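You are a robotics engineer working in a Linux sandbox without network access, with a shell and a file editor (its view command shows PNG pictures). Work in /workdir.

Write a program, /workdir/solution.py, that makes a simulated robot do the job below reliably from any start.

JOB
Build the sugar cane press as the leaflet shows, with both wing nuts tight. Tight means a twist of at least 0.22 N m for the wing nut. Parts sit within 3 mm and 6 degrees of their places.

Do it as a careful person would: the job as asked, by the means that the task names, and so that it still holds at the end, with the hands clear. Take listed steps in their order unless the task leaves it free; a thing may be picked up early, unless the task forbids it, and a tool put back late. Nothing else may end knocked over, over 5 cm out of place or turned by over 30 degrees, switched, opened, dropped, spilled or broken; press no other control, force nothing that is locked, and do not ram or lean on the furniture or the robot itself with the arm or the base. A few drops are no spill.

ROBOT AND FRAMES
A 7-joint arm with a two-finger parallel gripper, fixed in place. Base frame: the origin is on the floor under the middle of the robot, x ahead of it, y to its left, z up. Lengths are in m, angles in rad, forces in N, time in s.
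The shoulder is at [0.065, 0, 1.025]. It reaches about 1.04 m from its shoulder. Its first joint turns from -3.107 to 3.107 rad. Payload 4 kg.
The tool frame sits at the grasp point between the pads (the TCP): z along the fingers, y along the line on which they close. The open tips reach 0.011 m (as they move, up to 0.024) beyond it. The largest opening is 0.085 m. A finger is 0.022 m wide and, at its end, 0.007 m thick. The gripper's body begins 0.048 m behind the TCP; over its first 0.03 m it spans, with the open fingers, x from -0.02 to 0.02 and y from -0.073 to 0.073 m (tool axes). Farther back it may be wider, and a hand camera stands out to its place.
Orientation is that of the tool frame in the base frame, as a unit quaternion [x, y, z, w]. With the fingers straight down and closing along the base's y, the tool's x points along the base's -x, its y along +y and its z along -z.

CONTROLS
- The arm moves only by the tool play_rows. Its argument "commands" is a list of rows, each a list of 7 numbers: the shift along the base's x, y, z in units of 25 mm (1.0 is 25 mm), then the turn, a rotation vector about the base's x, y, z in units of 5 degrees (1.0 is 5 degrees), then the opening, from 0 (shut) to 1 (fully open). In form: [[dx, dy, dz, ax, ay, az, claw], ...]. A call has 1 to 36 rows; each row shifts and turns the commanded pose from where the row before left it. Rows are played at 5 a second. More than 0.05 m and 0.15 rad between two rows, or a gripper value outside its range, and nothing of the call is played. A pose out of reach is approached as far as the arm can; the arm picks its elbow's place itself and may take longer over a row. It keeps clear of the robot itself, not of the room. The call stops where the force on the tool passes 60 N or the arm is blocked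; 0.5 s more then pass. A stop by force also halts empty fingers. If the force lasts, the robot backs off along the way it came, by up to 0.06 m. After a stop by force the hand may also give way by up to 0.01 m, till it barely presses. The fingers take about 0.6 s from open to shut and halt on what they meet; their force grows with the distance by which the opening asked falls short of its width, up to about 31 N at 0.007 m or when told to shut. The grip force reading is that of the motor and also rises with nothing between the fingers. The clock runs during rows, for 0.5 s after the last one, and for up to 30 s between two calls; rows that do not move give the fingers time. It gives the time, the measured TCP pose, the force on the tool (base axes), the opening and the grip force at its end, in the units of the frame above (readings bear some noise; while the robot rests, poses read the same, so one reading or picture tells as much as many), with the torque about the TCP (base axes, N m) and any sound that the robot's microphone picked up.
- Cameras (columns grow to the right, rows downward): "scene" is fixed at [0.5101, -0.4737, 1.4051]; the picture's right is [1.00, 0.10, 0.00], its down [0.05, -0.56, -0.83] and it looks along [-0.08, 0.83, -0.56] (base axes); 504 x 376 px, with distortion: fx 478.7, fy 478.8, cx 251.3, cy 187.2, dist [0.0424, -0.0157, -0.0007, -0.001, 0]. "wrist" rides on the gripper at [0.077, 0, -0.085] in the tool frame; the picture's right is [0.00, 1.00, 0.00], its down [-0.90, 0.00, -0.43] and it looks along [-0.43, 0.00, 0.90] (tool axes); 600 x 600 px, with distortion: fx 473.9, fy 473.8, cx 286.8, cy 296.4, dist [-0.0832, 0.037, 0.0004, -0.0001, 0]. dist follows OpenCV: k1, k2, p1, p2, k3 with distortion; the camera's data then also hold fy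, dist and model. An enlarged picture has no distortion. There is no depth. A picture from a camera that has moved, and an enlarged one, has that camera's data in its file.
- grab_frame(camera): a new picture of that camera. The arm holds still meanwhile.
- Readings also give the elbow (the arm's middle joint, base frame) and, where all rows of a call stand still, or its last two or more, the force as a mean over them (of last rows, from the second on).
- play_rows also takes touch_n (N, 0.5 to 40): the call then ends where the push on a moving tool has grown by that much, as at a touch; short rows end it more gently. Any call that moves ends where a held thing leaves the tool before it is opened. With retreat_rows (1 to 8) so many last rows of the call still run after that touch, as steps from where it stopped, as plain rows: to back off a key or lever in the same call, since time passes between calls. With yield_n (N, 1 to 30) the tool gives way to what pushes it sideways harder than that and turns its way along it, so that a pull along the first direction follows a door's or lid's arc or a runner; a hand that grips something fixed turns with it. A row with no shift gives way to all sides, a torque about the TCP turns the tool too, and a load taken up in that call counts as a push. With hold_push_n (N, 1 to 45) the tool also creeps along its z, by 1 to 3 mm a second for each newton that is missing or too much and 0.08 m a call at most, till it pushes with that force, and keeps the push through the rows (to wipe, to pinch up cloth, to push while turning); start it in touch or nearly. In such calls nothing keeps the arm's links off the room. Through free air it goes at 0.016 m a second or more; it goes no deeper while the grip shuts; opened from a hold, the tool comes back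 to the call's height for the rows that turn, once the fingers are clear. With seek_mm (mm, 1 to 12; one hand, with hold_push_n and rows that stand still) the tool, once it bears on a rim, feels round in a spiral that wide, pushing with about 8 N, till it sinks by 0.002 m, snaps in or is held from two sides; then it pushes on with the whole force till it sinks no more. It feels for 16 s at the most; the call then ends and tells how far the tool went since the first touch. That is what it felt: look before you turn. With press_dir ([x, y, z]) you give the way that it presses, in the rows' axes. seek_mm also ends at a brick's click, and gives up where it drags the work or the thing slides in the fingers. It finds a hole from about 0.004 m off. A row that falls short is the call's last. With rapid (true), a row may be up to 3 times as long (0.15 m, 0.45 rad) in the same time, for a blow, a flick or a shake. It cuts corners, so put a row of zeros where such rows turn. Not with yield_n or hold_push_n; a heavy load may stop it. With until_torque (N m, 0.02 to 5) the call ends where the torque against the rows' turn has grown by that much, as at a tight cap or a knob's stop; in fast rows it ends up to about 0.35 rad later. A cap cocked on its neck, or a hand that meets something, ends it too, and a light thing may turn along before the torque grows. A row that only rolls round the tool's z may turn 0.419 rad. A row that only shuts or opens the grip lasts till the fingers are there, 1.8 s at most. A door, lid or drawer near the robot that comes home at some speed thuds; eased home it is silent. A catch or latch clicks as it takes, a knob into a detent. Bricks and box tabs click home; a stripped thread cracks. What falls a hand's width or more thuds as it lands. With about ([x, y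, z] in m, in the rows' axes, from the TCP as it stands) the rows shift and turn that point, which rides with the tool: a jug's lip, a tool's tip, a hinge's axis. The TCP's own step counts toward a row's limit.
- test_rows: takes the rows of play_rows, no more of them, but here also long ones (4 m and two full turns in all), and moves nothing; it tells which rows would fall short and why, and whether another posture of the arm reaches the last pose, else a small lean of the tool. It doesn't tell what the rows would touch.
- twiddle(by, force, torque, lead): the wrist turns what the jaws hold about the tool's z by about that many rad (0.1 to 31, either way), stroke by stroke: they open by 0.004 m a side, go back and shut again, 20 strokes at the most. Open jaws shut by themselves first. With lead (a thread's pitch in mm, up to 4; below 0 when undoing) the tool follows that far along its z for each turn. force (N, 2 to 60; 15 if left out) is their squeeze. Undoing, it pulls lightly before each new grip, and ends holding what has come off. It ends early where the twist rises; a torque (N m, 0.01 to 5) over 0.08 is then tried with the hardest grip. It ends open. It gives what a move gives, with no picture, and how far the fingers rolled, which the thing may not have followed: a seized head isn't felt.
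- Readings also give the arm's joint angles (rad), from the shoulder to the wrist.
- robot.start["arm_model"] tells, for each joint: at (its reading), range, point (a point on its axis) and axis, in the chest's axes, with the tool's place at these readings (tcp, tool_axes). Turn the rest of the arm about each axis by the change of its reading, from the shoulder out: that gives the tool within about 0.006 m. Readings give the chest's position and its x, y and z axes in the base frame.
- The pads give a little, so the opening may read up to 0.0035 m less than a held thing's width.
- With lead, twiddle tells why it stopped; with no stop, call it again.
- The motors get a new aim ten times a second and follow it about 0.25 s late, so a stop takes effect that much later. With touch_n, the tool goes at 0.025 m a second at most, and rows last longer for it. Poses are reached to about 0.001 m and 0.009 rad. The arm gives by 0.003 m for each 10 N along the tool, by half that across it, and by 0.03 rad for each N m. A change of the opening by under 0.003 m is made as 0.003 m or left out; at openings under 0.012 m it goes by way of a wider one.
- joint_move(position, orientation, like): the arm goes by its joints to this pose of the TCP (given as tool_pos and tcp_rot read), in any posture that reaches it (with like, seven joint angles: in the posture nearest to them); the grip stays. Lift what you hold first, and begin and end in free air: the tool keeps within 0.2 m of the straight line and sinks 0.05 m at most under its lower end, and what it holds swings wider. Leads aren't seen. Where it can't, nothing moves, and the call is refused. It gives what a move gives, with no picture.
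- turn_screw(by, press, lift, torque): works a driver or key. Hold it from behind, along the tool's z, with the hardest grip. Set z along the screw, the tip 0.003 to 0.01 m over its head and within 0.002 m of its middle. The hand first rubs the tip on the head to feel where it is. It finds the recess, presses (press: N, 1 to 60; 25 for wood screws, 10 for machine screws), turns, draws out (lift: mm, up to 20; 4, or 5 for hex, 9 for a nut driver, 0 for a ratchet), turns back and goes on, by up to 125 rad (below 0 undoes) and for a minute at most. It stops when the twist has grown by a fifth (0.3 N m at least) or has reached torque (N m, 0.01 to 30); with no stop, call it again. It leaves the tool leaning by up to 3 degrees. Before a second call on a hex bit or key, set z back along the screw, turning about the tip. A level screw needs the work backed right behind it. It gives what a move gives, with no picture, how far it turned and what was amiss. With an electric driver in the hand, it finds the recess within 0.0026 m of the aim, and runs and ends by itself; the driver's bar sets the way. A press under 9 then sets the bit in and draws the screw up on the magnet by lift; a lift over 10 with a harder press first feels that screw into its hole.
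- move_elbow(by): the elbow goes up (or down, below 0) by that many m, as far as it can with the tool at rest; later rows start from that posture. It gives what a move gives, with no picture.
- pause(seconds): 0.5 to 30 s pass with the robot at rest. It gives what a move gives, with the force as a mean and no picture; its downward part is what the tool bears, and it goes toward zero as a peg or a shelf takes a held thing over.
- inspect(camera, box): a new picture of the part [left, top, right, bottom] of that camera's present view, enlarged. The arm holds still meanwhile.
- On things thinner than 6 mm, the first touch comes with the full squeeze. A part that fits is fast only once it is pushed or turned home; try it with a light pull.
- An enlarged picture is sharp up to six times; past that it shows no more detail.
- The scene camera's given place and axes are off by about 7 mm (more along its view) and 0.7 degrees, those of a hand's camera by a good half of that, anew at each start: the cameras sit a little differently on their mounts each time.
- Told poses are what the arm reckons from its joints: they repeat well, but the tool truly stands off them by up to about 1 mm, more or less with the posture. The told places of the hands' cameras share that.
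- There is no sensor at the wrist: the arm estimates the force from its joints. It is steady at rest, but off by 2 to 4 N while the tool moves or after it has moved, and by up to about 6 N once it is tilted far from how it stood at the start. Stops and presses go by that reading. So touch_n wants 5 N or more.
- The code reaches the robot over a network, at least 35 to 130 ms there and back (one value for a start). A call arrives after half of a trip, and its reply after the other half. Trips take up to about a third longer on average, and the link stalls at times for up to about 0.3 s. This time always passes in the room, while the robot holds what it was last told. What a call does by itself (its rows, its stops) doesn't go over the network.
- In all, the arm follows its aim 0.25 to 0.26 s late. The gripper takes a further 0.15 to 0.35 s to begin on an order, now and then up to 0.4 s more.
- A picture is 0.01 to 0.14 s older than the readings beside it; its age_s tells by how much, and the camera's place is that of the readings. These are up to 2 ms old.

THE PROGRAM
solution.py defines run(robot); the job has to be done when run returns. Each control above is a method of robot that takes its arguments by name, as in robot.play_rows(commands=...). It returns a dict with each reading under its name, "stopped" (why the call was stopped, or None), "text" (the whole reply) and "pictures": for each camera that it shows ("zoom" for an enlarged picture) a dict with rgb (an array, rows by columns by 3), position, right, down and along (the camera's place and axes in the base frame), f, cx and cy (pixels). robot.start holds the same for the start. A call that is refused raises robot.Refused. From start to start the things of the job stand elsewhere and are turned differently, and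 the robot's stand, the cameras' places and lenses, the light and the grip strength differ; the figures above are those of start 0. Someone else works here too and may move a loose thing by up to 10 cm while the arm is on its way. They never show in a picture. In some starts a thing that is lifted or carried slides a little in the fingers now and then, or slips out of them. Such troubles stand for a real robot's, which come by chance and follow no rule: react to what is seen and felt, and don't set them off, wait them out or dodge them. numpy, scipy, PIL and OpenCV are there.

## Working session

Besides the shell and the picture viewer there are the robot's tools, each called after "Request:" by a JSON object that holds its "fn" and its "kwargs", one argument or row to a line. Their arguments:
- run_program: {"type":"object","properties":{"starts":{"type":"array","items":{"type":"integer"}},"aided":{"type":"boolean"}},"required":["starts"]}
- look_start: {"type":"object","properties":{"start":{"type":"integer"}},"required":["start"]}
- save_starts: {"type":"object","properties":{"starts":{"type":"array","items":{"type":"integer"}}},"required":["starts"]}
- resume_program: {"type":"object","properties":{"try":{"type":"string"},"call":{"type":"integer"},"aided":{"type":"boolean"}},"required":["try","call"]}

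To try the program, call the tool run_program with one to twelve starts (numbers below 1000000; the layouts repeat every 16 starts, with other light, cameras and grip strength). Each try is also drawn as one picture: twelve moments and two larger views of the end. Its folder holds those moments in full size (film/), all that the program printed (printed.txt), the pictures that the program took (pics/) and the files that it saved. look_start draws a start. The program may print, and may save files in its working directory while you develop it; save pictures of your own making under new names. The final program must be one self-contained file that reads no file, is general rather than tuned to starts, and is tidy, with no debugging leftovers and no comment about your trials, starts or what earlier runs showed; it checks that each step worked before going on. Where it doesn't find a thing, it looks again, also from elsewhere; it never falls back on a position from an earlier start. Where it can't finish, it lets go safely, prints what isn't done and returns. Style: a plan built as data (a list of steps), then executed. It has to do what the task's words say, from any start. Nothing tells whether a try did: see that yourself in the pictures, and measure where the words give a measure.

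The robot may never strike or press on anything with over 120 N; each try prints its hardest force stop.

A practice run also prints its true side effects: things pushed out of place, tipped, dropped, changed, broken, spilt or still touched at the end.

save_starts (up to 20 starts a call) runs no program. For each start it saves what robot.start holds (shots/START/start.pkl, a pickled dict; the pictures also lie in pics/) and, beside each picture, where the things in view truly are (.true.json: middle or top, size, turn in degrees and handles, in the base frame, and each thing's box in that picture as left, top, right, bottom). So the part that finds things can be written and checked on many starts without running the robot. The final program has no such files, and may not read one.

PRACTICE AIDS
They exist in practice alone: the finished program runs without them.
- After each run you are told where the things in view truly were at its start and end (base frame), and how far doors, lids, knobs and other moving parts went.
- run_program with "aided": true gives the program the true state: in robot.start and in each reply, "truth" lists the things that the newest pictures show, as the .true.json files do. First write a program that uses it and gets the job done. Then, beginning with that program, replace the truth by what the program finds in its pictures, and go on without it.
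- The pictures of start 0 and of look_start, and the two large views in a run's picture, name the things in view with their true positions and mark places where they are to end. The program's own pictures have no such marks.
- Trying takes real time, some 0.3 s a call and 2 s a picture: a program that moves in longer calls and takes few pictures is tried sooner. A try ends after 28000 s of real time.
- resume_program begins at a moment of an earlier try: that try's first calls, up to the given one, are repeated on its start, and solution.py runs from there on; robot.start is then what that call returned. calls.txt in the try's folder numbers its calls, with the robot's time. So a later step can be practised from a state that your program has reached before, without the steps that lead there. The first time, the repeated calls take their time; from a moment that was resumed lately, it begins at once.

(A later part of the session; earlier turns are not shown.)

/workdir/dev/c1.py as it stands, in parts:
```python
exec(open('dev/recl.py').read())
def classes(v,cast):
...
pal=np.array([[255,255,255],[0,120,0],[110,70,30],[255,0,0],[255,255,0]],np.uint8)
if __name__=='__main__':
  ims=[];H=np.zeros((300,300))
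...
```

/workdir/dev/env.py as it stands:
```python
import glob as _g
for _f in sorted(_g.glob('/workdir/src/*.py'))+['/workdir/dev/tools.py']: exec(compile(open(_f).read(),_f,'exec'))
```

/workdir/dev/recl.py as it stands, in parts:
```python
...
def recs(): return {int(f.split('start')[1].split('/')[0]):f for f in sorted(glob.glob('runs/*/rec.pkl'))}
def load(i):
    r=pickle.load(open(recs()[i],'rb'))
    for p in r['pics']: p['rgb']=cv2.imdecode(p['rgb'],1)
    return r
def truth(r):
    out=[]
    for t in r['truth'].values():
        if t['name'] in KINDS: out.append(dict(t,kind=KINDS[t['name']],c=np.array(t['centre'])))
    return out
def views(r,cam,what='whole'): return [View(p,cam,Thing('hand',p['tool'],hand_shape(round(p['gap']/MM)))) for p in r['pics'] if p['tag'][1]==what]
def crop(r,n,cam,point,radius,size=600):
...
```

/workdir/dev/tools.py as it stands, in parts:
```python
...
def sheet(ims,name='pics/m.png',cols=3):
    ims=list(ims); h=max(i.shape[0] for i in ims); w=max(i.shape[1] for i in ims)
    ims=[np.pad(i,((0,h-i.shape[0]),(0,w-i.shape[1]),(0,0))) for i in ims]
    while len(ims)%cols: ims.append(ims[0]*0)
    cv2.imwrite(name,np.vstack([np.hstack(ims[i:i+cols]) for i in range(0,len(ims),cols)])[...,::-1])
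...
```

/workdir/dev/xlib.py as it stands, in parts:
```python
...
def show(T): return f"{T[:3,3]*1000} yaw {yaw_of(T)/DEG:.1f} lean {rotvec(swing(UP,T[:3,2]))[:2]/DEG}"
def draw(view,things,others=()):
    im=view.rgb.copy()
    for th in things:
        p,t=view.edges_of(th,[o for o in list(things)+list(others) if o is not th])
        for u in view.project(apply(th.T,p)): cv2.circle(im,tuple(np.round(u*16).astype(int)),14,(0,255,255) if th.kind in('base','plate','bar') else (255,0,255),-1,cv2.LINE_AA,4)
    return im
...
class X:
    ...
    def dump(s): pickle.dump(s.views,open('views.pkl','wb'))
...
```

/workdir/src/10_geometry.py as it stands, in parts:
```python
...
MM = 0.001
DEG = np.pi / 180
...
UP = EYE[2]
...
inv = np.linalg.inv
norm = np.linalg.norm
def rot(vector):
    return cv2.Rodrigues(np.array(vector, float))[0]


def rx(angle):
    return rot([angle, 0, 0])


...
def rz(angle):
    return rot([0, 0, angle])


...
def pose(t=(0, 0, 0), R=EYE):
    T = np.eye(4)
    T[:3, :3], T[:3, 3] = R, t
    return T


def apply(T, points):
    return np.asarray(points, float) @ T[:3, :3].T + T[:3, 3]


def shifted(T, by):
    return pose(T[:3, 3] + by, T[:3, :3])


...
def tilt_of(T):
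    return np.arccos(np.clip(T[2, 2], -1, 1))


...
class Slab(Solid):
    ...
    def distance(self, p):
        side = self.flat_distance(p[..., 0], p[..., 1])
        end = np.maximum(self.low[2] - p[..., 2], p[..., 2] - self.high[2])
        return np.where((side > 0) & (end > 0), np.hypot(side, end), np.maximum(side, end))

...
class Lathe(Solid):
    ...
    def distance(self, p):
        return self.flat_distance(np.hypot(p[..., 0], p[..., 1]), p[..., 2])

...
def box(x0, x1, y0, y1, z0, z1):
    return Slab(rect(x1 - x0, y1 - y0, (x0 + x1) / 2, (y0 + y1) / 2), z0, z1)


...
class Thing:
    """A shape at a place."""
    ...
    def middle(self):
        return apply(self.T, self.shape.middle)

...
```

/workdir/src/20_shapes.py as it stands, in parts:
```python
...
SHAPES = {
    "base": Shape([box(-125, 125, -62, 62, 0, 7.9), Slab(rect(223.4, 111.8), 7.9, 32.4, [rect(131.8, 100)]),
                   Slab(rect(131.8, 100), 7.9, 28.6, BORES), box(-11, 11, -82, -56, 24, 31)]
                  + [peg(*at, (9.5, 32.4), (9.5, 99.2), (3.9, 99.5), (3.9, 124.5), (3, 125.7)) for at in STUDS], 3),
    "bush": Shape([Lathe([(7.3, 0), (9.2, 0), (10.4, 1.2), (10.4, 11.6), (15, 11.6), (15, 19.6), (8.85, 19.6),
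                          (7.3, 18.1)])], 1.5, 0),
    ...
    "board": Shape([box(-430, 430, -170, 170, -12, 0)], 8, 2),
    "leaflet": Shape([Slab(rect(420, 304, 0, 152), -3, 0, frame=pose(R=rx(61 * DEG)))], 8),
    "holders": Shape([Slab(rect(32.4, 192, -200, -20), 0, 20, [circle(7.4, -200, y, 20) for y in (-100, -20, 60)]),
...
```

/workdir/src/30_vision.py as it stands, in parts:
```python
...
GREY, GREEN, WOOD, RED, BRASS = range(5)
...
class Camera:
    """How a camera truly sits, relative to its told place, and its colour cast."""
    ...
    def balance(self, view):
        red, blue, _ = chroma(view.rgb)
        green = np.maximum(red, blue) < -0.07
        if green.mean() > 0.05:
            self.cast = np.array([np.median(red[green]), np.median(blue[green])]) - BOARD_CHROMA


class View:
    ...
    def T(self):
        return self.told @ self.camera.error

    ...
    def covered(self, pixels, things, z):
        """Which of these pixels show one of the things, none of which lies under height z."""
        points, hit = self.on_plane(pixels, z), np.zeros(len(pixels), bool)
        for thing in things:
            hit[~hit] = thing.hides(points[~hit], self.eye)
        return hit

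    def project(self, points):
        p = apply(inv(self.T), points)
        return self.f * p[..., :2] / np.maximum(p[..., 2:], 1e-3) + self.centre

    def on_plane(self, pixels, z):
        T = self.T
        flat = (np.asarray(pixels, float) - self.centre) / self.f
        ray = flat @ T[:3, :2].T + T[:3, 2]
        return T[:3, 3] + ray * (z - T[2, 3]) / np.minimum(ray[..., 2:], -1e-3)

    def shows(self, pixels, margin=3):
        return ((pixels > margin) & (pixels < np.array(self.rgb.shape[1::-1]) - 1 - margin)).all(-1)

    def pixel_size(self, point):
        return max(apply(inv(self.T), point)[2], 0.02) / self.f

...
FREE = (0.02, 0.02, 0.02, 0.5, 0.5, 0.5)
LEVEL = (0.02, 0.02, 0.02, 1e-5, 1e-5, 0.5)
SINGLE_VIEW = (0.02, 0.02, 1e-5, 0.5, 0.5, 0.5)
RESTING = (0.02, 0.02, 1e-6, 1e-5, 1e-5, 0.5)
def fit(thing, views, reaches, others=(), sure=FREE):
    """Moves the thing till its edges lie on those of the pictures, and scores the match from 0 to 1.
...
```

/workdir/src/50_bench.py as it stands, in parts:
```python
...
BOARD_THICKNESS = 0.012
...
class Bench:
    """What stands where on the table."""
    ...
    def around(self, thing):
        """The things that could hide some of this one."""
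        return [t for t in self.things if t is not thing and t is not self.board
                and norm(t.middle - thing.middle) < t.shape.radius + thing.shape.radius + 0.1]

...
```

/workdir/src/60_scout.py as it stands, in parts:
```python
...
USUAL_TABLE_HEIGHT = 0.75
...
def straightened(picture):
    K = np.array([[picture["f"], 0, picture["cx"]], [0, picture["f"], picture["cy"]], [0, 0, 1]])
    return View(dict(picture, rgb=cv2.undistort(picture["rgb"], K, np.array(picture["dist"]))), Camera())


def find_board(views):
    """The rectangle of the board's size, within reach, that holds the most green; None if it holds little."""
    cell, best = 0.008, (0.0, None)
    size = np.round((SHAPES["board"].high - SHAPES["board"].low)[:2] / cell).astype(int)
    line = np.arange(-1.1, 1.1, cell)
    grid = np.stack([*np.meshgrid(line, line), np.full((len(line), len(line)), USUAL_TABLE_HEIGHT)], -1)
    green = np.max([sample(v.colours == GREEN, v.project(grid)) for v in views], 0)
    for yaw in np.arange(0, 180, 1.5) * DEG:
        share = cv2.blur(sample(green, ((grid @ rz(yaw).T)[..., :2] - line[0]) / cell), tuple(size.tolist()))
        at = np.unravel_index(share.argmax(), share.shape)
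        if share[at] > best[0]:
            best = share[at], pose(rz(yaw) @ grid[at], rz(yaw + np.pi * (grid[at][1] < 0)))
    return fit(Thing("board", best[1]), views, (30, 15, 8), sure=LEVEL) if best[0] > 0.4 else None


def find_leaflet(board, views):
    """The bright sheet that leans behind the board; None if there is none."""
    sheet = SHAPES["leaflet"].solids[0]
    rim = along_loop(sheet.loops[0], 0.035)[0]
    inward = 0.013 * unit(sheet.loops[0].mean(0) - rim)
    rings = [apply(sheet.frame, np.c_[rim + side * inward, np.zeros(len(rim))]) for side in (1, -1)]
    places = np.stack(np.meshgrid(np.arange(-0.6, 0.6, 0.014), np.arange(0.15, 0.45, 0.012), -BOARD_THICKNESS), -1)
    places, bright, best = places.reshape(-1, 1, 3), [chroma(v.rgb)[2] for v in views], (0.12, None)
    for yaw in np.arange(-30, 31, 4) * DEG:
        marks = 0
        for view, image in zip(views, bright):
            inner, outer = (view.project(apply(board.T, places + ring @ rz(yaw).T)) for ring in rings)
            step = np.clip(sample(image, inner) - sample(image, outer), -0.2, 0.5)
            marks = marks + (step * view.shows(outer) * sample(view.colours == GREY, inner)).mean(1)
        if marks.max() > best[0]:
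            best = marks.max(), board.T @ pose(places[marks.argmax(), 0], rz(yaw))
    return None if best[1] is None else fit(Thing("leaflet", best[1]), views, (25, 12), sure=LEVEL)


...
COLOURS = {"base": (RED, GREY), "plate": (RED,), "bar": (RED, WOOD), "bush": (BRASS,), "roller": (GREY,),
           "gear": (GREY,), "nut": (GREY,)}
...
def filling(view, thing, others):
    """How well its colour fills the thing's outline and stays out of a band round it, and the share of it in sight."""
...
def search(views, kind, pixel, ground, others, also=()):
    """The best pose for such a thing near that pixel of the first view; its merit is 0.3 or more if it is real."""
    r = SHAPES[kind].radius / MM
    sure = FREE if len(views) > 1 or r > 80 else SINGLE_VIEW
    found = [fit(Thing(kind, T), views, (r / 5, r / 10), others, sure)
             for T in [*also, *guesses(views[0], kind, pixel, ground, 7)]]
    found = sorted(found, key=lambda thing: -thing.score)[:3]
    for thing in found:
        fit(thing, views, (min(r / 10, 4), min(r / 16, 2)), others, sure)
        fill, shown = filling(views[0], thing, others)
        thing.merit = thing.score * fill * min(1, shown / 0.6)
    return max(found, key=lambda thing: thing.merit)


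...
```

View /workdir/pics/m.png

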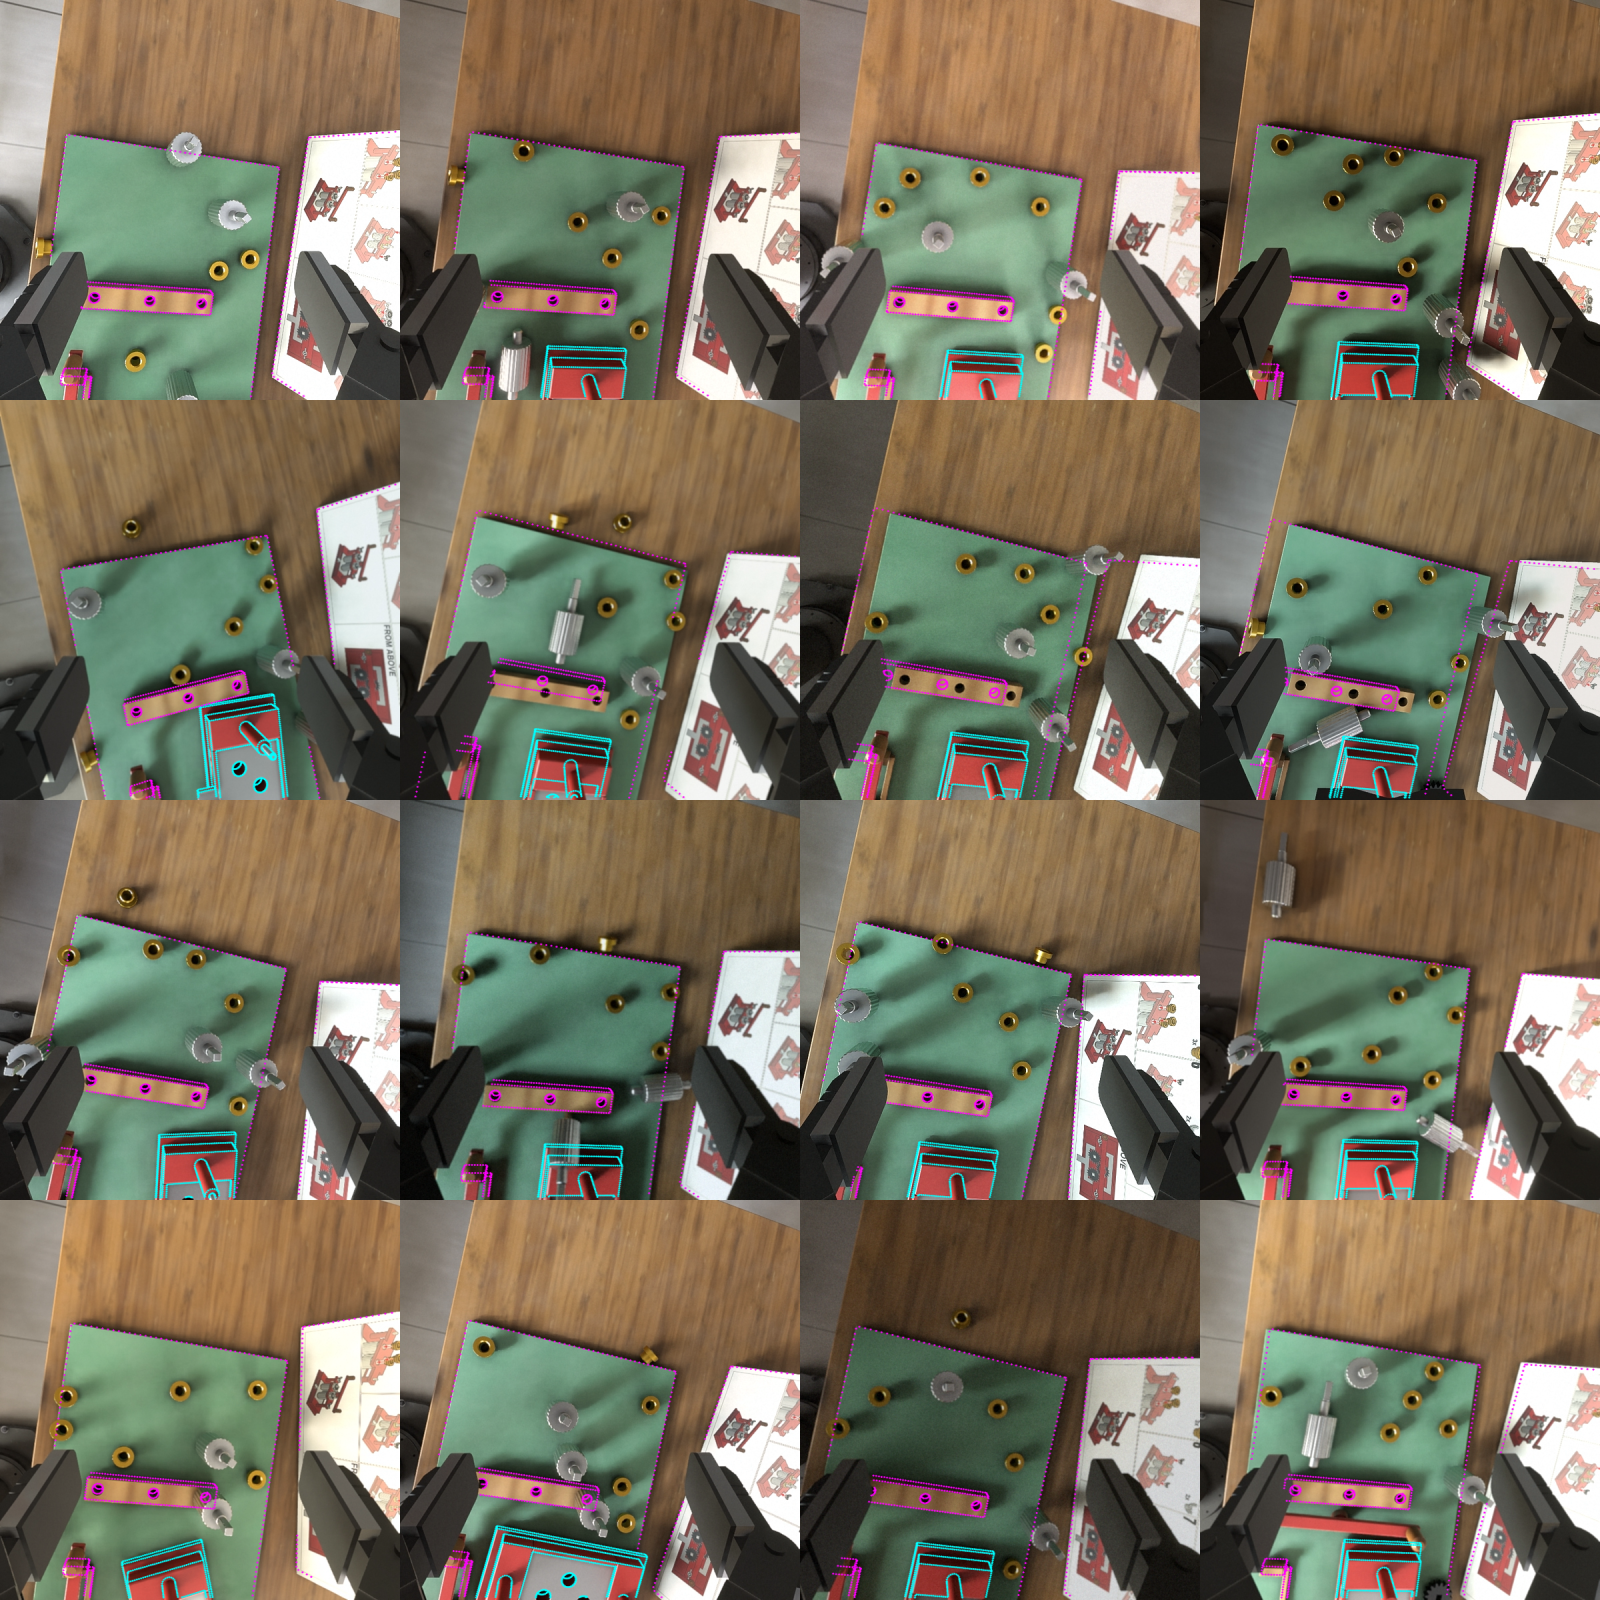

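```bash
cd /workdir && python3 - <<'E'
s=open('src/20_shapes.py').read()
s=s.replace("frame=pose(R=rx(61 * DEG)))], 8)","frame=pose(R=rx(61 * DEG))), box(-210, 210, 8, 150, 0, 2)], 8)")
open('src/20_shapes.py','w').write(s)
s=open('src/60_scout.py').read()
s=s.replace("def find_board(views):","def find_board(views, height=USUAL_TABLE_HEIGHT):").replace("len(line)), USUAL_TABLE_HEIGHT)","len(line)), height)")
s=s.replace('''    return fit(Thing("board", best[1]), views, (30, 15, 8), sure=LEVEL) if best[0] > 0.4 else None''','''    return fit(Thing("board", best[1]), views, (12, 8, 5), sure=RESTING) if best[0] > 0.4 else None''')
s=s.replace('''views, (25, 12), sure=LEVEL)''','''views, (16, 10), sure=RESTING)''')
s=s.replace("cell, best = 0.008, (0.0, None)","cell, best = 0.0065, (0.0, None)").replace("np.arange(0, 180, 1.5) * DEG","np.arange(0, 180, 1.0) * DEG")
s+='''REAL = 0.22


class Scout:
    """Keeps the bench up to date from the hand camera's pictures."""

    def __init__(self, arm, bench):
        self.arm, self.bench = arm, bench

    def ground_at(self, view, pixel):
        """The height of whatever fixed or built thing lies behind this pixel."""
        ray = view.on_plane(pixel, self.bench.top + np.arange(0.16, -0.001, -0.004)[:, None])
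        hit = np.min([t.distance(ray) for t in [self.bench.board] + self.bench.built], 0) < 2 * MM
        return ray[hit.argmax(), 2] if hit.any() else self.bench.top - BOARD_THICKNESS

    def settle(self, thing, view):
        """Slides a thing that was seen from one place along the line of sight, till it rests on the board or table."""
        points = apply(thing.T, thing.shape.points)
        on_board = self.bench.board.distance(points * [1, 1, 0] + UP * self.bench.top) < -0.5 * MM
        above = (points[:, 2] - self.bench.top + BOARD_THICKNESS * ~on_board).min()
        if abs(above) < BOARD_THICKNESS + 2 * MM and thing.shape.radius < 0.08:
            ray = thing.middle - view.eye
            thing.T = shifted(thing.T, -ray * above / ray[2])

    def unexplained(self, view, colour):
        """Where on the table the picture, at half its size, has that colour and no known thing to account for it."""
        colours, bench = view.colours[::2, ::2], self.bench
        pixels = 2 * np.stack(np.meshgrid(*map(np.arange, colours.shape[::-1])), -1)
        x, y, _ = np.moveaxis(apply(inv(bench.board.T), view.on_plane(pixels, bench.top)), -1, 0)
        near = (np.abs(x) < 0.75) & (y > -0.235) & (y < 0.5)
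        table = cv2.morphologyEx((near & np.isin(colours, (GREEN, WOOD))).astype(np.uint8), cv2.MORPH_OPEN, np.ones((5, 5)))
        if table.any():
            cv2.fillConvexPoly(table, cv2.convexHull(cv2.findNonZero(table)), 1)
        mask = (colours == colour) & ((cv2.erode(table, np.ones((3, 3))) > 0) if colour == GREY else near)
        known = np.zeros(mask.shape, np.uint8)
        alike = [t for t in bench.things if t.kind == "leaflet" or colour in COLOURS.get(t.kind, ())]
        known[mask] = view.covered(pixels[mask], [view.hand] + alike, bench.top - BOARD_THICKNESS - MM)
        return (mask & (cv2.dilate(known, np.ones((3, 3))) == 0)).astype(np.uint8)

    def identify(self, view, pixel, kinds):
        """The thing of one of these kinds that lies at this pixel, or None."""
        ground, found = self.ground_at(view, pixel), []
        for kind in kinds:
            radius = SHAPES[kind].radius
            at = view.on_plane(pixel, ground + min(radius / 2, 0.03))
            close = view if radius > 0.08 else self.arm.look(at, 1.7 * radius)
            others = [t for t in self.bench.things if t is not self.bench.board and norm(t.middle - at) < t.shape.radius + 0.1]
            thing = search([close], kind, close.project(at), ground, others)
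            self.settle(thing, close)
            twins = [t for t in others if t.kind in COLOURS and t.distance(apply(thing.T, thing.shape.points)).min() < -4 * MM]
            if thing.merit > REAL and not twins:
                found.append(thing)
                if thing.merit > 2 * REAL:
                    break
        return max(found, key=lambda thing: thing.merit, default=None)

    def kinds_for(self, colour, area):
        """What a patch of that colour and area (mm^2) could be, the likeliest first."""
        if colour == RED:
            known = {t.kind for t in self.bench.things}
            kinds = ("base", "plate") if area > 12000 else ("plate", "bar", "base") if area > 5000 else ("bar", "plate")
            return [kind for kind in kinds if kind not in known and area > 1200]
        if colour == BRASS:
            return ["bush"] if area > 120 else []
        return ["gear", "roller"] if area > 1100 else ["nut", "gear", "roller"] if area > 500 else ["nut"] * int(area > 60)

    def scan(self):
        """Forgets loose things that are no longer where they were, and adds those that are new in sight."""
        view, bench = self.arm.look(), self.bench
        for thing in list(bench.loose):
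            if view.shows(view.project(thing.middle)):
                fill, shown = filling(view, thing, bench.around(thing))
                if shown > 0.5 and fill < 0.6:
                    bench.loose.remove(thing)
        for colour in (RED, BRASS, GREY):
            tried, mask = np.zeros(view.colours[::2, ::2].shape, np.uint8), self.unexplained(view, colour)
            for _ in range(25):
                blobs = cv2.morphologyEx(mask * (1 - tried), cv2.MORPH_OPEN, np.ones((2, 2)))
                blobs = cv2.morphologyEx(blobs, cv2.MORPH_CLOSE, np.ones((3, 3)))
                count, labels, stats, middles = cv2.connectedComponentsWithStats(blobs)
                if count == 1:
                    break
                k = 1 + stats[1:, 4].argmax()
                cell = 2 * view.pixel_size(view.on_plane(2 * middles[k], bench.top)) / MM
                spots = np.argwhere(labels == k)[:, ::-1]
                span = {RED: 150, BRASS: 18, GREY: 35}[colour] / cell
                for _ in range(6):
                    centre = spots[norm(spots - middles[k], axis=1).argmin()]
                    middles[k] = spots[norm(spots - centre, axis=1) < span].mean(0)
                kinds = self.kinds_for(colour, stats[k, 4] * cell ** 2)
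                thing = self.identify(view, 2 * middles[k], kinds)
                if thing:
                    (bench.built if thing.kind == "base" else bench.loose).append(thing)
                    mask = self.unexplained(view, colour)
                else:
                    tried[tuple(spots[norm(spots - middles[k], axis=1) < 1.3 * span].T[::-1])] = 1
        return view


'''
open('src/60_scout.py','w').write(s)
E
cat > dev/s1.py <<'E'
exec(open('dev/recl.py').read())
from multiprocessing import Pool
cv2.setNumThreads(1)
def prep(i):
    r=load(i); cam=Camera(); W=views(r,cam); cam.balance(W[1]); sc=straightened(r['start']['pictures']['scene'])
    board=find_board([sc]); leaf=find_leaflet(board,[sc]); tr=truth(r); tb=[t for t in tr if t['kind']=='base'][0]
    base=search([W[1]],'base',W[1].project(tb['c']+[0.03,0.02,-0.04]),board.T[2,3],[])
    R=rz(tb['yaw']*DEG); T=pose(np.r_[(tb['c']-R@[0,-0.010,0])[:2],0.7575],R)
    obs=[]
    for v in W:
        b=fit(Thing('base',base.T),[v],(14,7,3,1.5))
        if filling(v,b,[])[1]>0.5 and b.score>0.5: obs.append((v.told,inv(v.T)@b.T))
    mk=np.array([[.1,0,.03],[-.1,0,.03],[0,.06,.03],[0,-.06,.03]])
    x=least_squares(lambda x:np.concatenate([(apply(t@pose(x[:3],rot(x[3:6]))@o,mk)-apply(T@pose(R=rz(x[6])),mk)).ravel()/MM for t,o in obs]+[x[:3]/0.003,x[3:6]/0.005]),np.zeros(7),loss='soft_l1',x_scale=0.01).x
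    cam.error=pose(x[:3],rot(x[3:6])); base.T=T@pose(R=rz(x[6]))
    board=find_board(W,0.752); l0=leaf.T.copy(); leaf=find_leaflet(board,W+[sc])
    s=f"{i} n {len(obs)} board {board.score:.2f} leaf {leaf.score:.2f} {show(inv(board.T)@leaf.T)[:34]} moved {norm(leaf.T[:2,3]-l0[:2,3])*1000:.0f}"
    pickle.dump((cam.error,cam.cast,board.T,leaf.T,base.T),open(f'dev/prep{i}.pkl','wb'))
    return s
if __name__=='__main__':
    with Pool(2) as p: print('\n'.join(p.map(prep,list(recs()))))
E
cat > dev/s2.py <<'E'
exec(open('dev/recl.py').read())
from multiprocessing import Pool
cv2.setNumThreads(1)
class Fake:
    def look(s,point=None,radius=0): s.calls+=1; return crop(s.r,s.n,s.camera,point,radius)
def test(i):
    a=Fake(); a.r=r=load(i); a.camera=cam=Camera(); a.calls=0
    cam.error,cam.cast,B,L,T=pickle.load(open(f'dev/prep{i}.pkl','rb'))
    bench=Bench(Thing('board',B)); bench.fixed.append(Thing('leaflet',L)); sc=Scout(a,bench); t0=time.time(); log=[]
    for a.n in (1,0,2,3,4,5):
        before=list(bench.loose); v=sc.scan(); log.append(f"{len(bench.loose)}"+''.join('-'+t.kind[:2] for t in before if t not in bench.loose))
    s=f"{i} {time.time()-t0:.0f}s looks {a.calls} {' '.join(log)} |"; left=bench.loose+bench.built; bad=[]
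    for t in truth(r):
        c=[x for x in left if x.kind==t['kind'] and norm(x.middle-t['c'])<0.02]
        if not c: s+=f" MISS {t['kind']} {t['tilt']}"; bad.append((t['c'],None)); continue
        x=c[0]; left.remove(x); e=norm(x.middle-t['c'])*1000; dt=tilt_of(x.T)/DEG-t['tilt']
        if e>3.5 or abs(dt)>6 or x.merit<0.3: s+=f" {x.kind}:e{e:.0f},t{t['tilt']}{dt:+.0f},m{x.merit:.2f}"; bad.append((t['c'],x))
    for x in left:
        s+=f" EXTRA {x.kind} {x.merit:.2f}"
        if x.kind!='nut' or x.merit<0.3 or sum(y.kind=='nut' for y in bench.loose)>2: bad.append((x.middle,x))
    W=views(r,cam); ims=[]
    for c,x in bad:
        n=min(range(6),key=lambda n:norm(W[n].project(c)-[300,220])); v=crop(r,n,cam,c,1.4*x.shape.radius if x else 0.06,300)
        im=draw(v,[x] if x else []); cv2.putText(im,f"{i} {x.kind if x else 'miss'}",(3,14),0,0.5,(255,255,0),1); ims.append(im)
    pickle.dump([(t.kind,t.T) for t in bench.loose],open(f'dev/found{i}.pkl','wb'))
    return s,ims
if __name__=='__main__':
    with Pool(2) as p: out=p.map(test,[int(x) for x in sys.argv[1:]] or list(recs()),1)
    for s,_ in out: print(s)
    ims=sum([o[1] for o in out],[])[:30]
    if ims: sheet(ims,cols=6)
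E
export OMP_NUM_THREADS=1 OPENBLAS_NUM_THREADS=1; python3 dev/s1.py; time python3 dev/s2.py
```

```text
16 n 3 board 0.73 leaf 0.72 [-282.09  216.64  -12.  ] yaw -1.7 moved 5
17 n 2 board 0.67 leaf 0.52 [-283.04  223.07  -12.  ] yaw -3.3 moved 8
18 n 2 board 0.53 leaf 0.52 [-246.53  250.53  -12.  ] yaw 1.4  moved 9
19 n 2 board 0.68 leaf 0.46 [-297.64  219.42  -12.  ] yaw -3.7 moved 12
20 n 4 board 0.69 leaf 0.56 [-254.75  262.22  -12.  ] yaw -5.6 moved 18
21 n 1 board 0.72 leaf 0.71 [-266.26  230.97  -12.  ] yaw -2.2 moved 3
22 n 2 board 0.56 leaf 0.42 [-259.68  233.87  -12.  ] yaw -4.4 moved 35
23 n 2 board 0.70 leaf 0.50 [-262.51  234.84  -12.  ] yaw 2.8  moved 27
24 n 2 board 0.60 leaf 0.60 [-215.55  271.48  -12.  ] yaw 7.7  moved 7
25 n 2 board 0.52 leaf 0.63 [-259.08  242.79  -12.  ] yaw -3.3 moved 5
26 n 2 board 0.73 leaf 0.62 [-228.73  232.35  -12.  ] yaw 9.2  moved 20
27 n 2 board 0.62 leaf 0.48 [-228.97  254.77  -12.  ] yaw -7.0 moved 31
28 n 2 board 0.55 leaf 0.53 [-278.61  214.74  -12.  ] yaw 7.5  moved 11
29 n 4 board 0.77 leaf 0.48 [-255.86  248.01  -12.  ] yaw -7.9 moved 22
30 n 2 board 0.70 leaf 0.55 [-266.31  235.75  -12.  ] yaw 6.7  moved 40
31 n 2 board 0.56 leaf 0.59 [-238.44  231.47  -12.  ] yaw -7.6 moved 12
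16 19s looks 66 9 11-bu-bu-bu-ro 15 16 19-ge-bu-bu 17-bu-ro-ro-bu-ro | bush:e14,t0+2,m0.49 bush:e4,t0+1,m0.43 roller:e13,t0+0,m0.34 gear:e6,t0+5,m0.60 bush:e15,t0+0,m0.56 MISS roller 0 gear:e7,t0+0,m0.55 bush:e13,t0+1,m0.65 bush:e13,t0+1,m0.63 MISS roller 0 gear:e6,t0+1,m0.48 nut:e12,t90+3,m0.54 EXTRA nut 0.49 EXTRA nut 0.31 EXTRA gear 0.42 EXTRA nut 0.27
17 20s looks 70 10 15-bu-bu-bu-ro 18-ge 18-nu-nu 17-ro-ge-bu-bu-bu-ge-ge 17-bu-bu-bu-ro-bu-bu-ro | base:e4,t0+0,m0.66 roller:e13,t0+0,m0.30 gear:e6,t0+0,m0.53 bush:e15,t0+1,m0.50 bush:e14,t0+1,m0.50 gear:e17,t0+1,m0.53 bush:e14,t0+1,m0.53 bush:e13,t0+1,m0.54 MISS roller 0 gear:e6,t0+0,m0.53 plate:e0,t0+11,m0.56 nut:e15,t90+1,m0.34 EXTRA nut 0.29 EXTRA gear 0.43 EXTRA nut 0.31
18 42s looks 142 8 13-bu-bu-bu 18-ge-nu 16-ge-ge-ge-nu-nu 22-bu-bu-bu-bu-ro-nu 23-bu-ro-bu-bu-bu-bu-ge-ge-ge-nu | base:e4,t0+1,m0.61 bush:e14,t0+3,m0.38 roller:e14,t0+0,m0.22 bush:e15,t0+2,m0.40 bush:e13,t0+0,m0.41 MISS roller 0 gear:e8,t0+12,m0.48 bush:e13,t0+1,m0.40 bush:e15,t0+1,m0.46 MISS roller 0 gear:e6,t0+6,m0.51 nut:e12,t90+3,m0.46 EXTRA gear 0.23 EXTRA nut 0.31 EXTRA gear 0.44 EXTRA gear 0.36 EXTRA gear 0.46 EXTRA roller 0.24 EXTRA gear 0.35 EXTRA gear 0.31 EXTRA nut 0.26 EXTRA gear 0.43
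19 43s looks 142 12 18-bu-bu-ro-ge-nu 25-ge-nu 21-ge-ge-ge-nu-nu 30-ge-ge-bu-bu-ge-nu 27-bu-bu-bu-bu-ge-ro-nu-bu-bu-ro-ro-ge | base:e4,t0+1,m0.70 bush:e15,t0+1,m0.56 bush:e14,t0+1,m0.55 roller:e14,t0+0,m0.24 gear:e6,t0+8,m0.63 bush:e15,t0+2,m0.52 bush:e14,t0+2,m0.58 roller:e14,t0+2,m0.29 gear:e6,t0+1,m0.49 bush:e13,t0+1,m0.60 bush:e15,t0+1,m0.56 roller:e13,t0+0,m0.35 gear:e6,t0+8,m0.63 nut:e13,t90+2,m0.46 EXTRA gear 0.43 EXTRA gear 0.22 EXTRA nut 0.48 EXTRA gear 0.42 EXTRA gear 0.33 EXTRA gear 0.42 EXTRA gear 0.42 EXTRA gear 0.41 EXTRA gear 0.38 EXTRA gear 0.40 EXTRA gear 0.42 EXTRA nut 0.30
20 30s looks 102 12 15-bu-bu-bu-ro 21-nu-nu 20-ge-nu-ge-nu 19-ge-ge-bu-bu-bu-ro-ro-nu-nu 20-bu-bu-bu-ro-ro | base:e4,t0+1,m0.61 bush:e16,t0+2,m0.44 MISS roller 0 gear:e6,t0+1,m0.27 MISS roller 0 gear:e6,t0+9,m0.49 bush:e14,t0+2,m0.43 bush:e15,t0+2,m0.37 roller:e14,t0+0,m0.29 gear:e8,t0+11,m0.43 nut:e11,t90-3,m0.55 EXTRA gear 0.23 EXTRA nut 0.22 EXTRA gear 0.30 EXTRA gear 0.40 EXTRA nut 0.39 EXTRA gear 0.47 EXTRA roller 0.24
21 24s looks 78 9 16-bu 17-nu 20-nu-nu 18-ge-bu-bu-ro-nu 19-bu-ro-ro | base:e4,t0+0,m0.60 bush:e1,t68-0,m0.30 MISS roller 0 bush:e15,t0+2,m0.38 roller:e4,t90+3,m0.29 gear:e6,t0+1,m0.43 bush:e15,t0+2,m0.44 roller:e14,t0+0,m0.26 gear:e7,t0+1,m0.41 plate:e11,t0+13,m0.44 nut:e12,t90-9,m0.27 EXTRA gear 0.23 EXTRA gear 0.39 EXTRA gear 0.24 EXTRA gear 0.40 EXTRA nut 0.39
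22 27s looks 90 12 16-bu-bu-bu-ro 18-ge-ge-nu 18-nu-nu 21-ge-nu-bu-bu-ro 20-bu-bu-bu-ro-ro-bu-bu-bu-ge-nu | base:e4,t0+1,m0.64 bush:e12,t0+2,m0.48 bush:e13,t0+2,m0.51 roller:e13,t0+0,m0.26 gear:e6,t0+0,m0.50 bush:e14,t0+2,m0.47 bush:e14,t0+2,m0.49 roller:e17,t0+3,m0.23 bush:e15,t0+5,m0.40 roller:e14,t0+0,m0.36 gear:e6,t0+9,m0.51 bar:e4,t0+1,m0.65 EXTRA gear 0.22 EXTRA nut 0.30 EXTRA nut 0.23 EXTRA gear 0.42 EXTRA nut 0.25
23 24s looks 84 13 16-bu-bu-bu-bu-ro-ro 19-ge-nu-nu 19-ge-nu 18-bu-bu-bu-ro-ro-nu 19-bu-bu-bu-bu-ro | base:e4,t0+1,m0.67 bush:e15,t0+2,m0.60 roller:e13,t0+1,m0.36 gear:e7,t0+1,m0.54 bush:e13,t0+1,m0.58 roller:e12,t90-1,m0.46 gear:e8,t0+11,m0.56 bush:e13,t0+1,m0.60 bush:e13,t0+1,m0.56 MISS roller 0 gear:e6,t0+2,m0.68 EXTRA nut 0.30 EXTRA gear 0.33 EXTRA gear 0.36 EXTRA nut 0.41 EXTRA gear 0.45
24 28s looks 98 6 13-bu 15-nu-nu 16-nu-nu 23-bu-bu-bu-ro 23-bu-bu-ro-bu-bu-bu-ge-ro-ge | base:e4,t0+0,m0.65 bush:e16,t0+1,m0.45 MISS roller 0 gear:e6,t0+2,m0.67 bush:e15,t0+1,m0.51 bush:e15,t0+1,m0.52 roller:e13,t0+0,m0.23 gear:e6,t0+0,m0.50 bush:e13,t0+1,m0.57 bush:e14,t0+2,m0.53 roller:e14,t0+0,m0.27 gear:e6,t0+0,m0.54 plate:e5,t0+5,m0.26 nut:e12,t90-2,m0.38 EXTRA nut 0.31 EXTRA gear 0.27 EXTRA gear 0.40 EXTRA gear 0.41 EXTRA gear 0.38 EXTRA gear 0.25 EXTRA gear 0.40 EXTRA gear 0.42 EXTRA gear 0.41
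25 48s looks 158 6 13-bu-ro 23 25-ge-ge-nu-ge 29-ge-bu-bu-bu-ro-ge-ge 28-bu-bu-ge-bu-bu-bu-ro | base:e4,t0+1,m0.58 bush:e15,t0+2,m0.37 bush:e15,t0+2,m0.36 roller:e14,t46+1,m0.33 gear:e6,t0+6,m0.57 bush:e13,t0+3,m0.38 bush:e2,t68-0,m0.26 MISS roller 0 gear:e7,t0+1,m0.38 bush:e13,t0+2,m0.34 bush:e13,t0+2,m0.37 roller:e13,t90-0,m0.36 gear:e7,t0+13,m0.45 plate:e4,t0+15,m0.52 nut:e13,t90-1,m0.24 EXTRA gear 0.38 EXTRA gear 0.40 EXTRA nut 0.32 EXTRA gear 0.39 EXTRA gear 0.39 EXTRA gear 0.34 EXTRA nut 0.23 EXTRA gear 0.28 EXTRA gear 0.41 EXTRA gear 0.41 EXTRA gear 0.40 EXTRA gear 0.24 EXTRA nut 0.24 EXTRA nut 0.39
26 22s looks 72 8 12-bu-bu 13-nu 13-nu 18-bu-ro 19-bu-bu-ge | base:e4,t0+1,m0.70 bush:e12,t0+14,m0.51 MISS roller 0 gear:e7,t0+1,m0.57 bush:e15,t0+4,m0.44 roller:e14,t0+1,m0.39 bush:e13,t0+2,m0.59 MISS roller 0 plate:e12,t0+8,m0.35 nut:e13,t90-1,m0.43 EXTRA gear 0.23 EXTRA gear 0.26 EXTRA gear 0.42 EXTRA nut 0.49 EXTRA gear 0.46 EXTRA gear 0.33
27 55s looks 183 13 15-bu-bu-bu-bu-bu-bu-ro 15 22 24-ge-nu-bu-bu-bu-bu-ro-ge 24-bu-bu-bu-bu-bu-bu-ge | base:e4,t0+1,m0.63 bush:e15,t0+2,m0.39 bush:e12,t0+1,m0.41 MISS roller 0 gear:e9,t0+10,m0.49 bush:e13,t0+1,m0.42 bush:e13,t0+3,m0.37 gear:e6,t0+0,m0.44 bush:e13,t0+1,m0.42 bush:e13,t0+3,m0.39 roller:e3,t90+1,m0.30 MISS nut 90 EXTRA nut 0.33 EXTRA gear 0.33 EXTRA gear 0.25 EXTRA gear 0.35 EXTRA gear 0.35 EXTRA gear 0.35 EXTRA gear 0.43 EXTRA gear 0.42 EXTRA gear 0.39 EXTRA nut 0.28 EXTRA gear 0.41
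28 25s looks 79 10 14-bu-bu-bu-ro 16-nu 16-nu 18-ro-bu-bu-bu-ro-nu 18-bu-bu-ro-bu-bu-bu-nu | base:e5,t0+0,m0.66 bush:e14,t0+1,m0.48 bush:e15,t0+2,m0.48 MISS roller 0 gear:e6,t0+0,m0.52 bush:e4,t0+4,m0.44 roller:e13,t0+0,m0.28 gear:e6,t0+0,m0.51 bush:e13,t0+1,m0.53 roller:e14,t0+1,m0.36 gear:e6,t0+8,m0.58 nut:e12,t90-0,m0.50 EXTRA nut 0.38 EXTRA gear 0.43 EXTRA gear 0.44 EXTRA gear 0.25
29 29s looks 95 13 15-bu-bu-bu-ro-ro-nu 17-ge 18 19-bu-ge-bu-bu-bu-ro-ro-ro 21-bu-bu-bu-bu-bu-ro | base:e4,t0+0,m0.68 bush:e13,t0+1,m0.59 bush:e12,t0+7,m0.35 roller:e14,t0+0,m0.26 gear:e7,t0+1,m0.43 bush:e15,t0+1,m0.49 roller:e13,t0+0,m0.31 gear:e6,t0+4,m0.62 bush:e14,t0+1,m0.54 bush:e13,t0+1,m0.64 roller:e16,t0+11,m0.32 gear:e6,t0+1,m0.50 nut:e2,t80+8,m0.26 EXTRA nut 0.34 EXTRA gear 0.37 EXTRA gear 0.42 EXTRA gear 0.23 EXTRA gear 0.42 EXTRA nut 0.46
30 28s looks 91 6 11-bu 15-ge 15-ge-ge-nu-nu 15-nu-bu-bu-bu-bu-ro-ge-ge 20-bu-bu-bu-bu | base:e4,t0+0,m0.63 bush:e14,t0+1,m0.38 MISS roller 0 gear:e10,t0+7,m0.54 bush:e1,t180-1,m0.24 bush:e14,t0+1,m0.36 MISS roller 0 gear:e6,t0+7,m0.55 bush:e13,t0+1,m0.40 bush:e14,t0+2,m0.41 roller:e13,t0+1,m0.24 gear:e7,t0+1,m0.38 bar:e10,t0+7,m0.53 nut:e14,t90-4,m0.25 EXTRA nut 0.26 EXTRA gear 0.40 EXTRA gear 0.28 EXTRA nut 0.26 EXTRA gear 0.31 EXTRA gear 0.25 EXTRA nut 0.23
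31 41s looks 127 11 17-bu-bu-bu 25-nu 18-ge-ge-ge-ge-nu-nu-nu-nu 20-ge-bu-bu-bu-ro-ro-ge-nu 18-bu-bu-ro-nu-bu-bu-bu-ge-ge | base:e5,t0+1,m0.59 bush:e13,t0+4,m0.38 roller:e4,t90+2,m0.33 gear:e6,t0+1,m0.42 bush:e4,t68-3,m0.26 MISS roller 0 gear:e6,t0+1,m0.42 bush:e14,t0+3,m0.41 bush:e14,t0+2,m0.42 MISS roller 0 gear:e7,t0+10,m0.46 bar:e4,t0+0,m0.60 MISS nut 0 EXTRA gear 0.23 EXTRA gear 0.41 EXTRA gear 0.30 EXTRA gear 0.44 EXTRA nut 0.37 EXTRA roller 0.25
real	4m23.841s
user	8m25.387s
sys	0m3.446s
```

```bash
cd /workdir && python3 - <<'E'
s=open('src/60_scout.py').read()
s=s.replace("points * [1, 1, 0] + UP * self.bench.top) < -0.5 * MM","points * [1, 1, 0] + UP * self.bench.board.middle[2]) < -0.5 * MM")
s=s.replace("sure = FREE if len(views) > 1 or r > 80 else SINGLE_VIEW","sure = FREE if len(views) > 1 else LEVEL if r > 80 else SINGLE_VIEW")
open('src/60_scout.py','w').write(s)
s=open('dev/s2.py').read()
s=s.replace("if e>3.5 or abs(dt)>6 or x.merit<0.3:","if e>5 or abs(dt)>10 or x.merit<0.25:").replace('''s+=f" EXTRA {x.kind} {x.merit:.2f}"''','''s+=f" +{x.kind[:2]}{x.merit:.2f}"''')
open('dev/s2.py','w').write(s)
E
export OMP_NUM_THREADS=1 OPENBLAS_NUM_THREADS=1; time python3 dev/s2.py 18 19 25 30
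```

```text
18 41s looks 128 8 13-bu 18 16-ge-ge-ge 22-ro 23-bu-ro-ge-ge-ge-nu | roller:e1,t0+0,m0.22 MISS roller 0 MISS roller 0 +nu0.41 +ge0.23 +ge0.44 +ge0.36 +ge0.46 +ro0.24 +ge0.35 +ge0.31 +nu0.26 +ge0.43
19 41s looks 127 12 18-bu-ro-ge-nu 25-ge-nu 21-ge-ge-ge-nu 30-ge-ge-ge 27-ge-ro-nu-ge | roller:e1,t0+0,m0.24 +ge0.43 +ge0.22 +nu0.48 +ge0.42 +ge0.33 +ge0.42 +ge0.42 +ge0.41 +ge0.38 +ge0.40 +ge0.42 +nu0.30
25 46s looks 145 6 13 23 25-ge-ge-nu-ge 29-ge-ge-ge 28-bu-ge | MISS roller 0 gear:e5,t0+13,m0.45 nut:e2,t90-1,m0.24 +ge0.38 +ge0.40 +nu0.32 +ge0.39 +ge0.39 +ge0.34 +nu0.23 +ge0.28 +ge0.41 +ge0.41 +ge0.40 +ge0.24 +nu0.24 +nu0.39
30 23s looks 75 6 11 15 15-nu 15-nu-bu-ro 20-bu | MISS roller 0 bush:e1,t180-1,m0.24 MISS roller 0 gear:e4,t0+10,m0.48 roller:e1,t0+1,m0.24 +nu0.26 +ge0.40 +ge0.28 +nu0.26 +ge0.31 +ge0.25 +nu0.23
real	1m28.348s
user	2m31.168s
sys	0m1.012s
```

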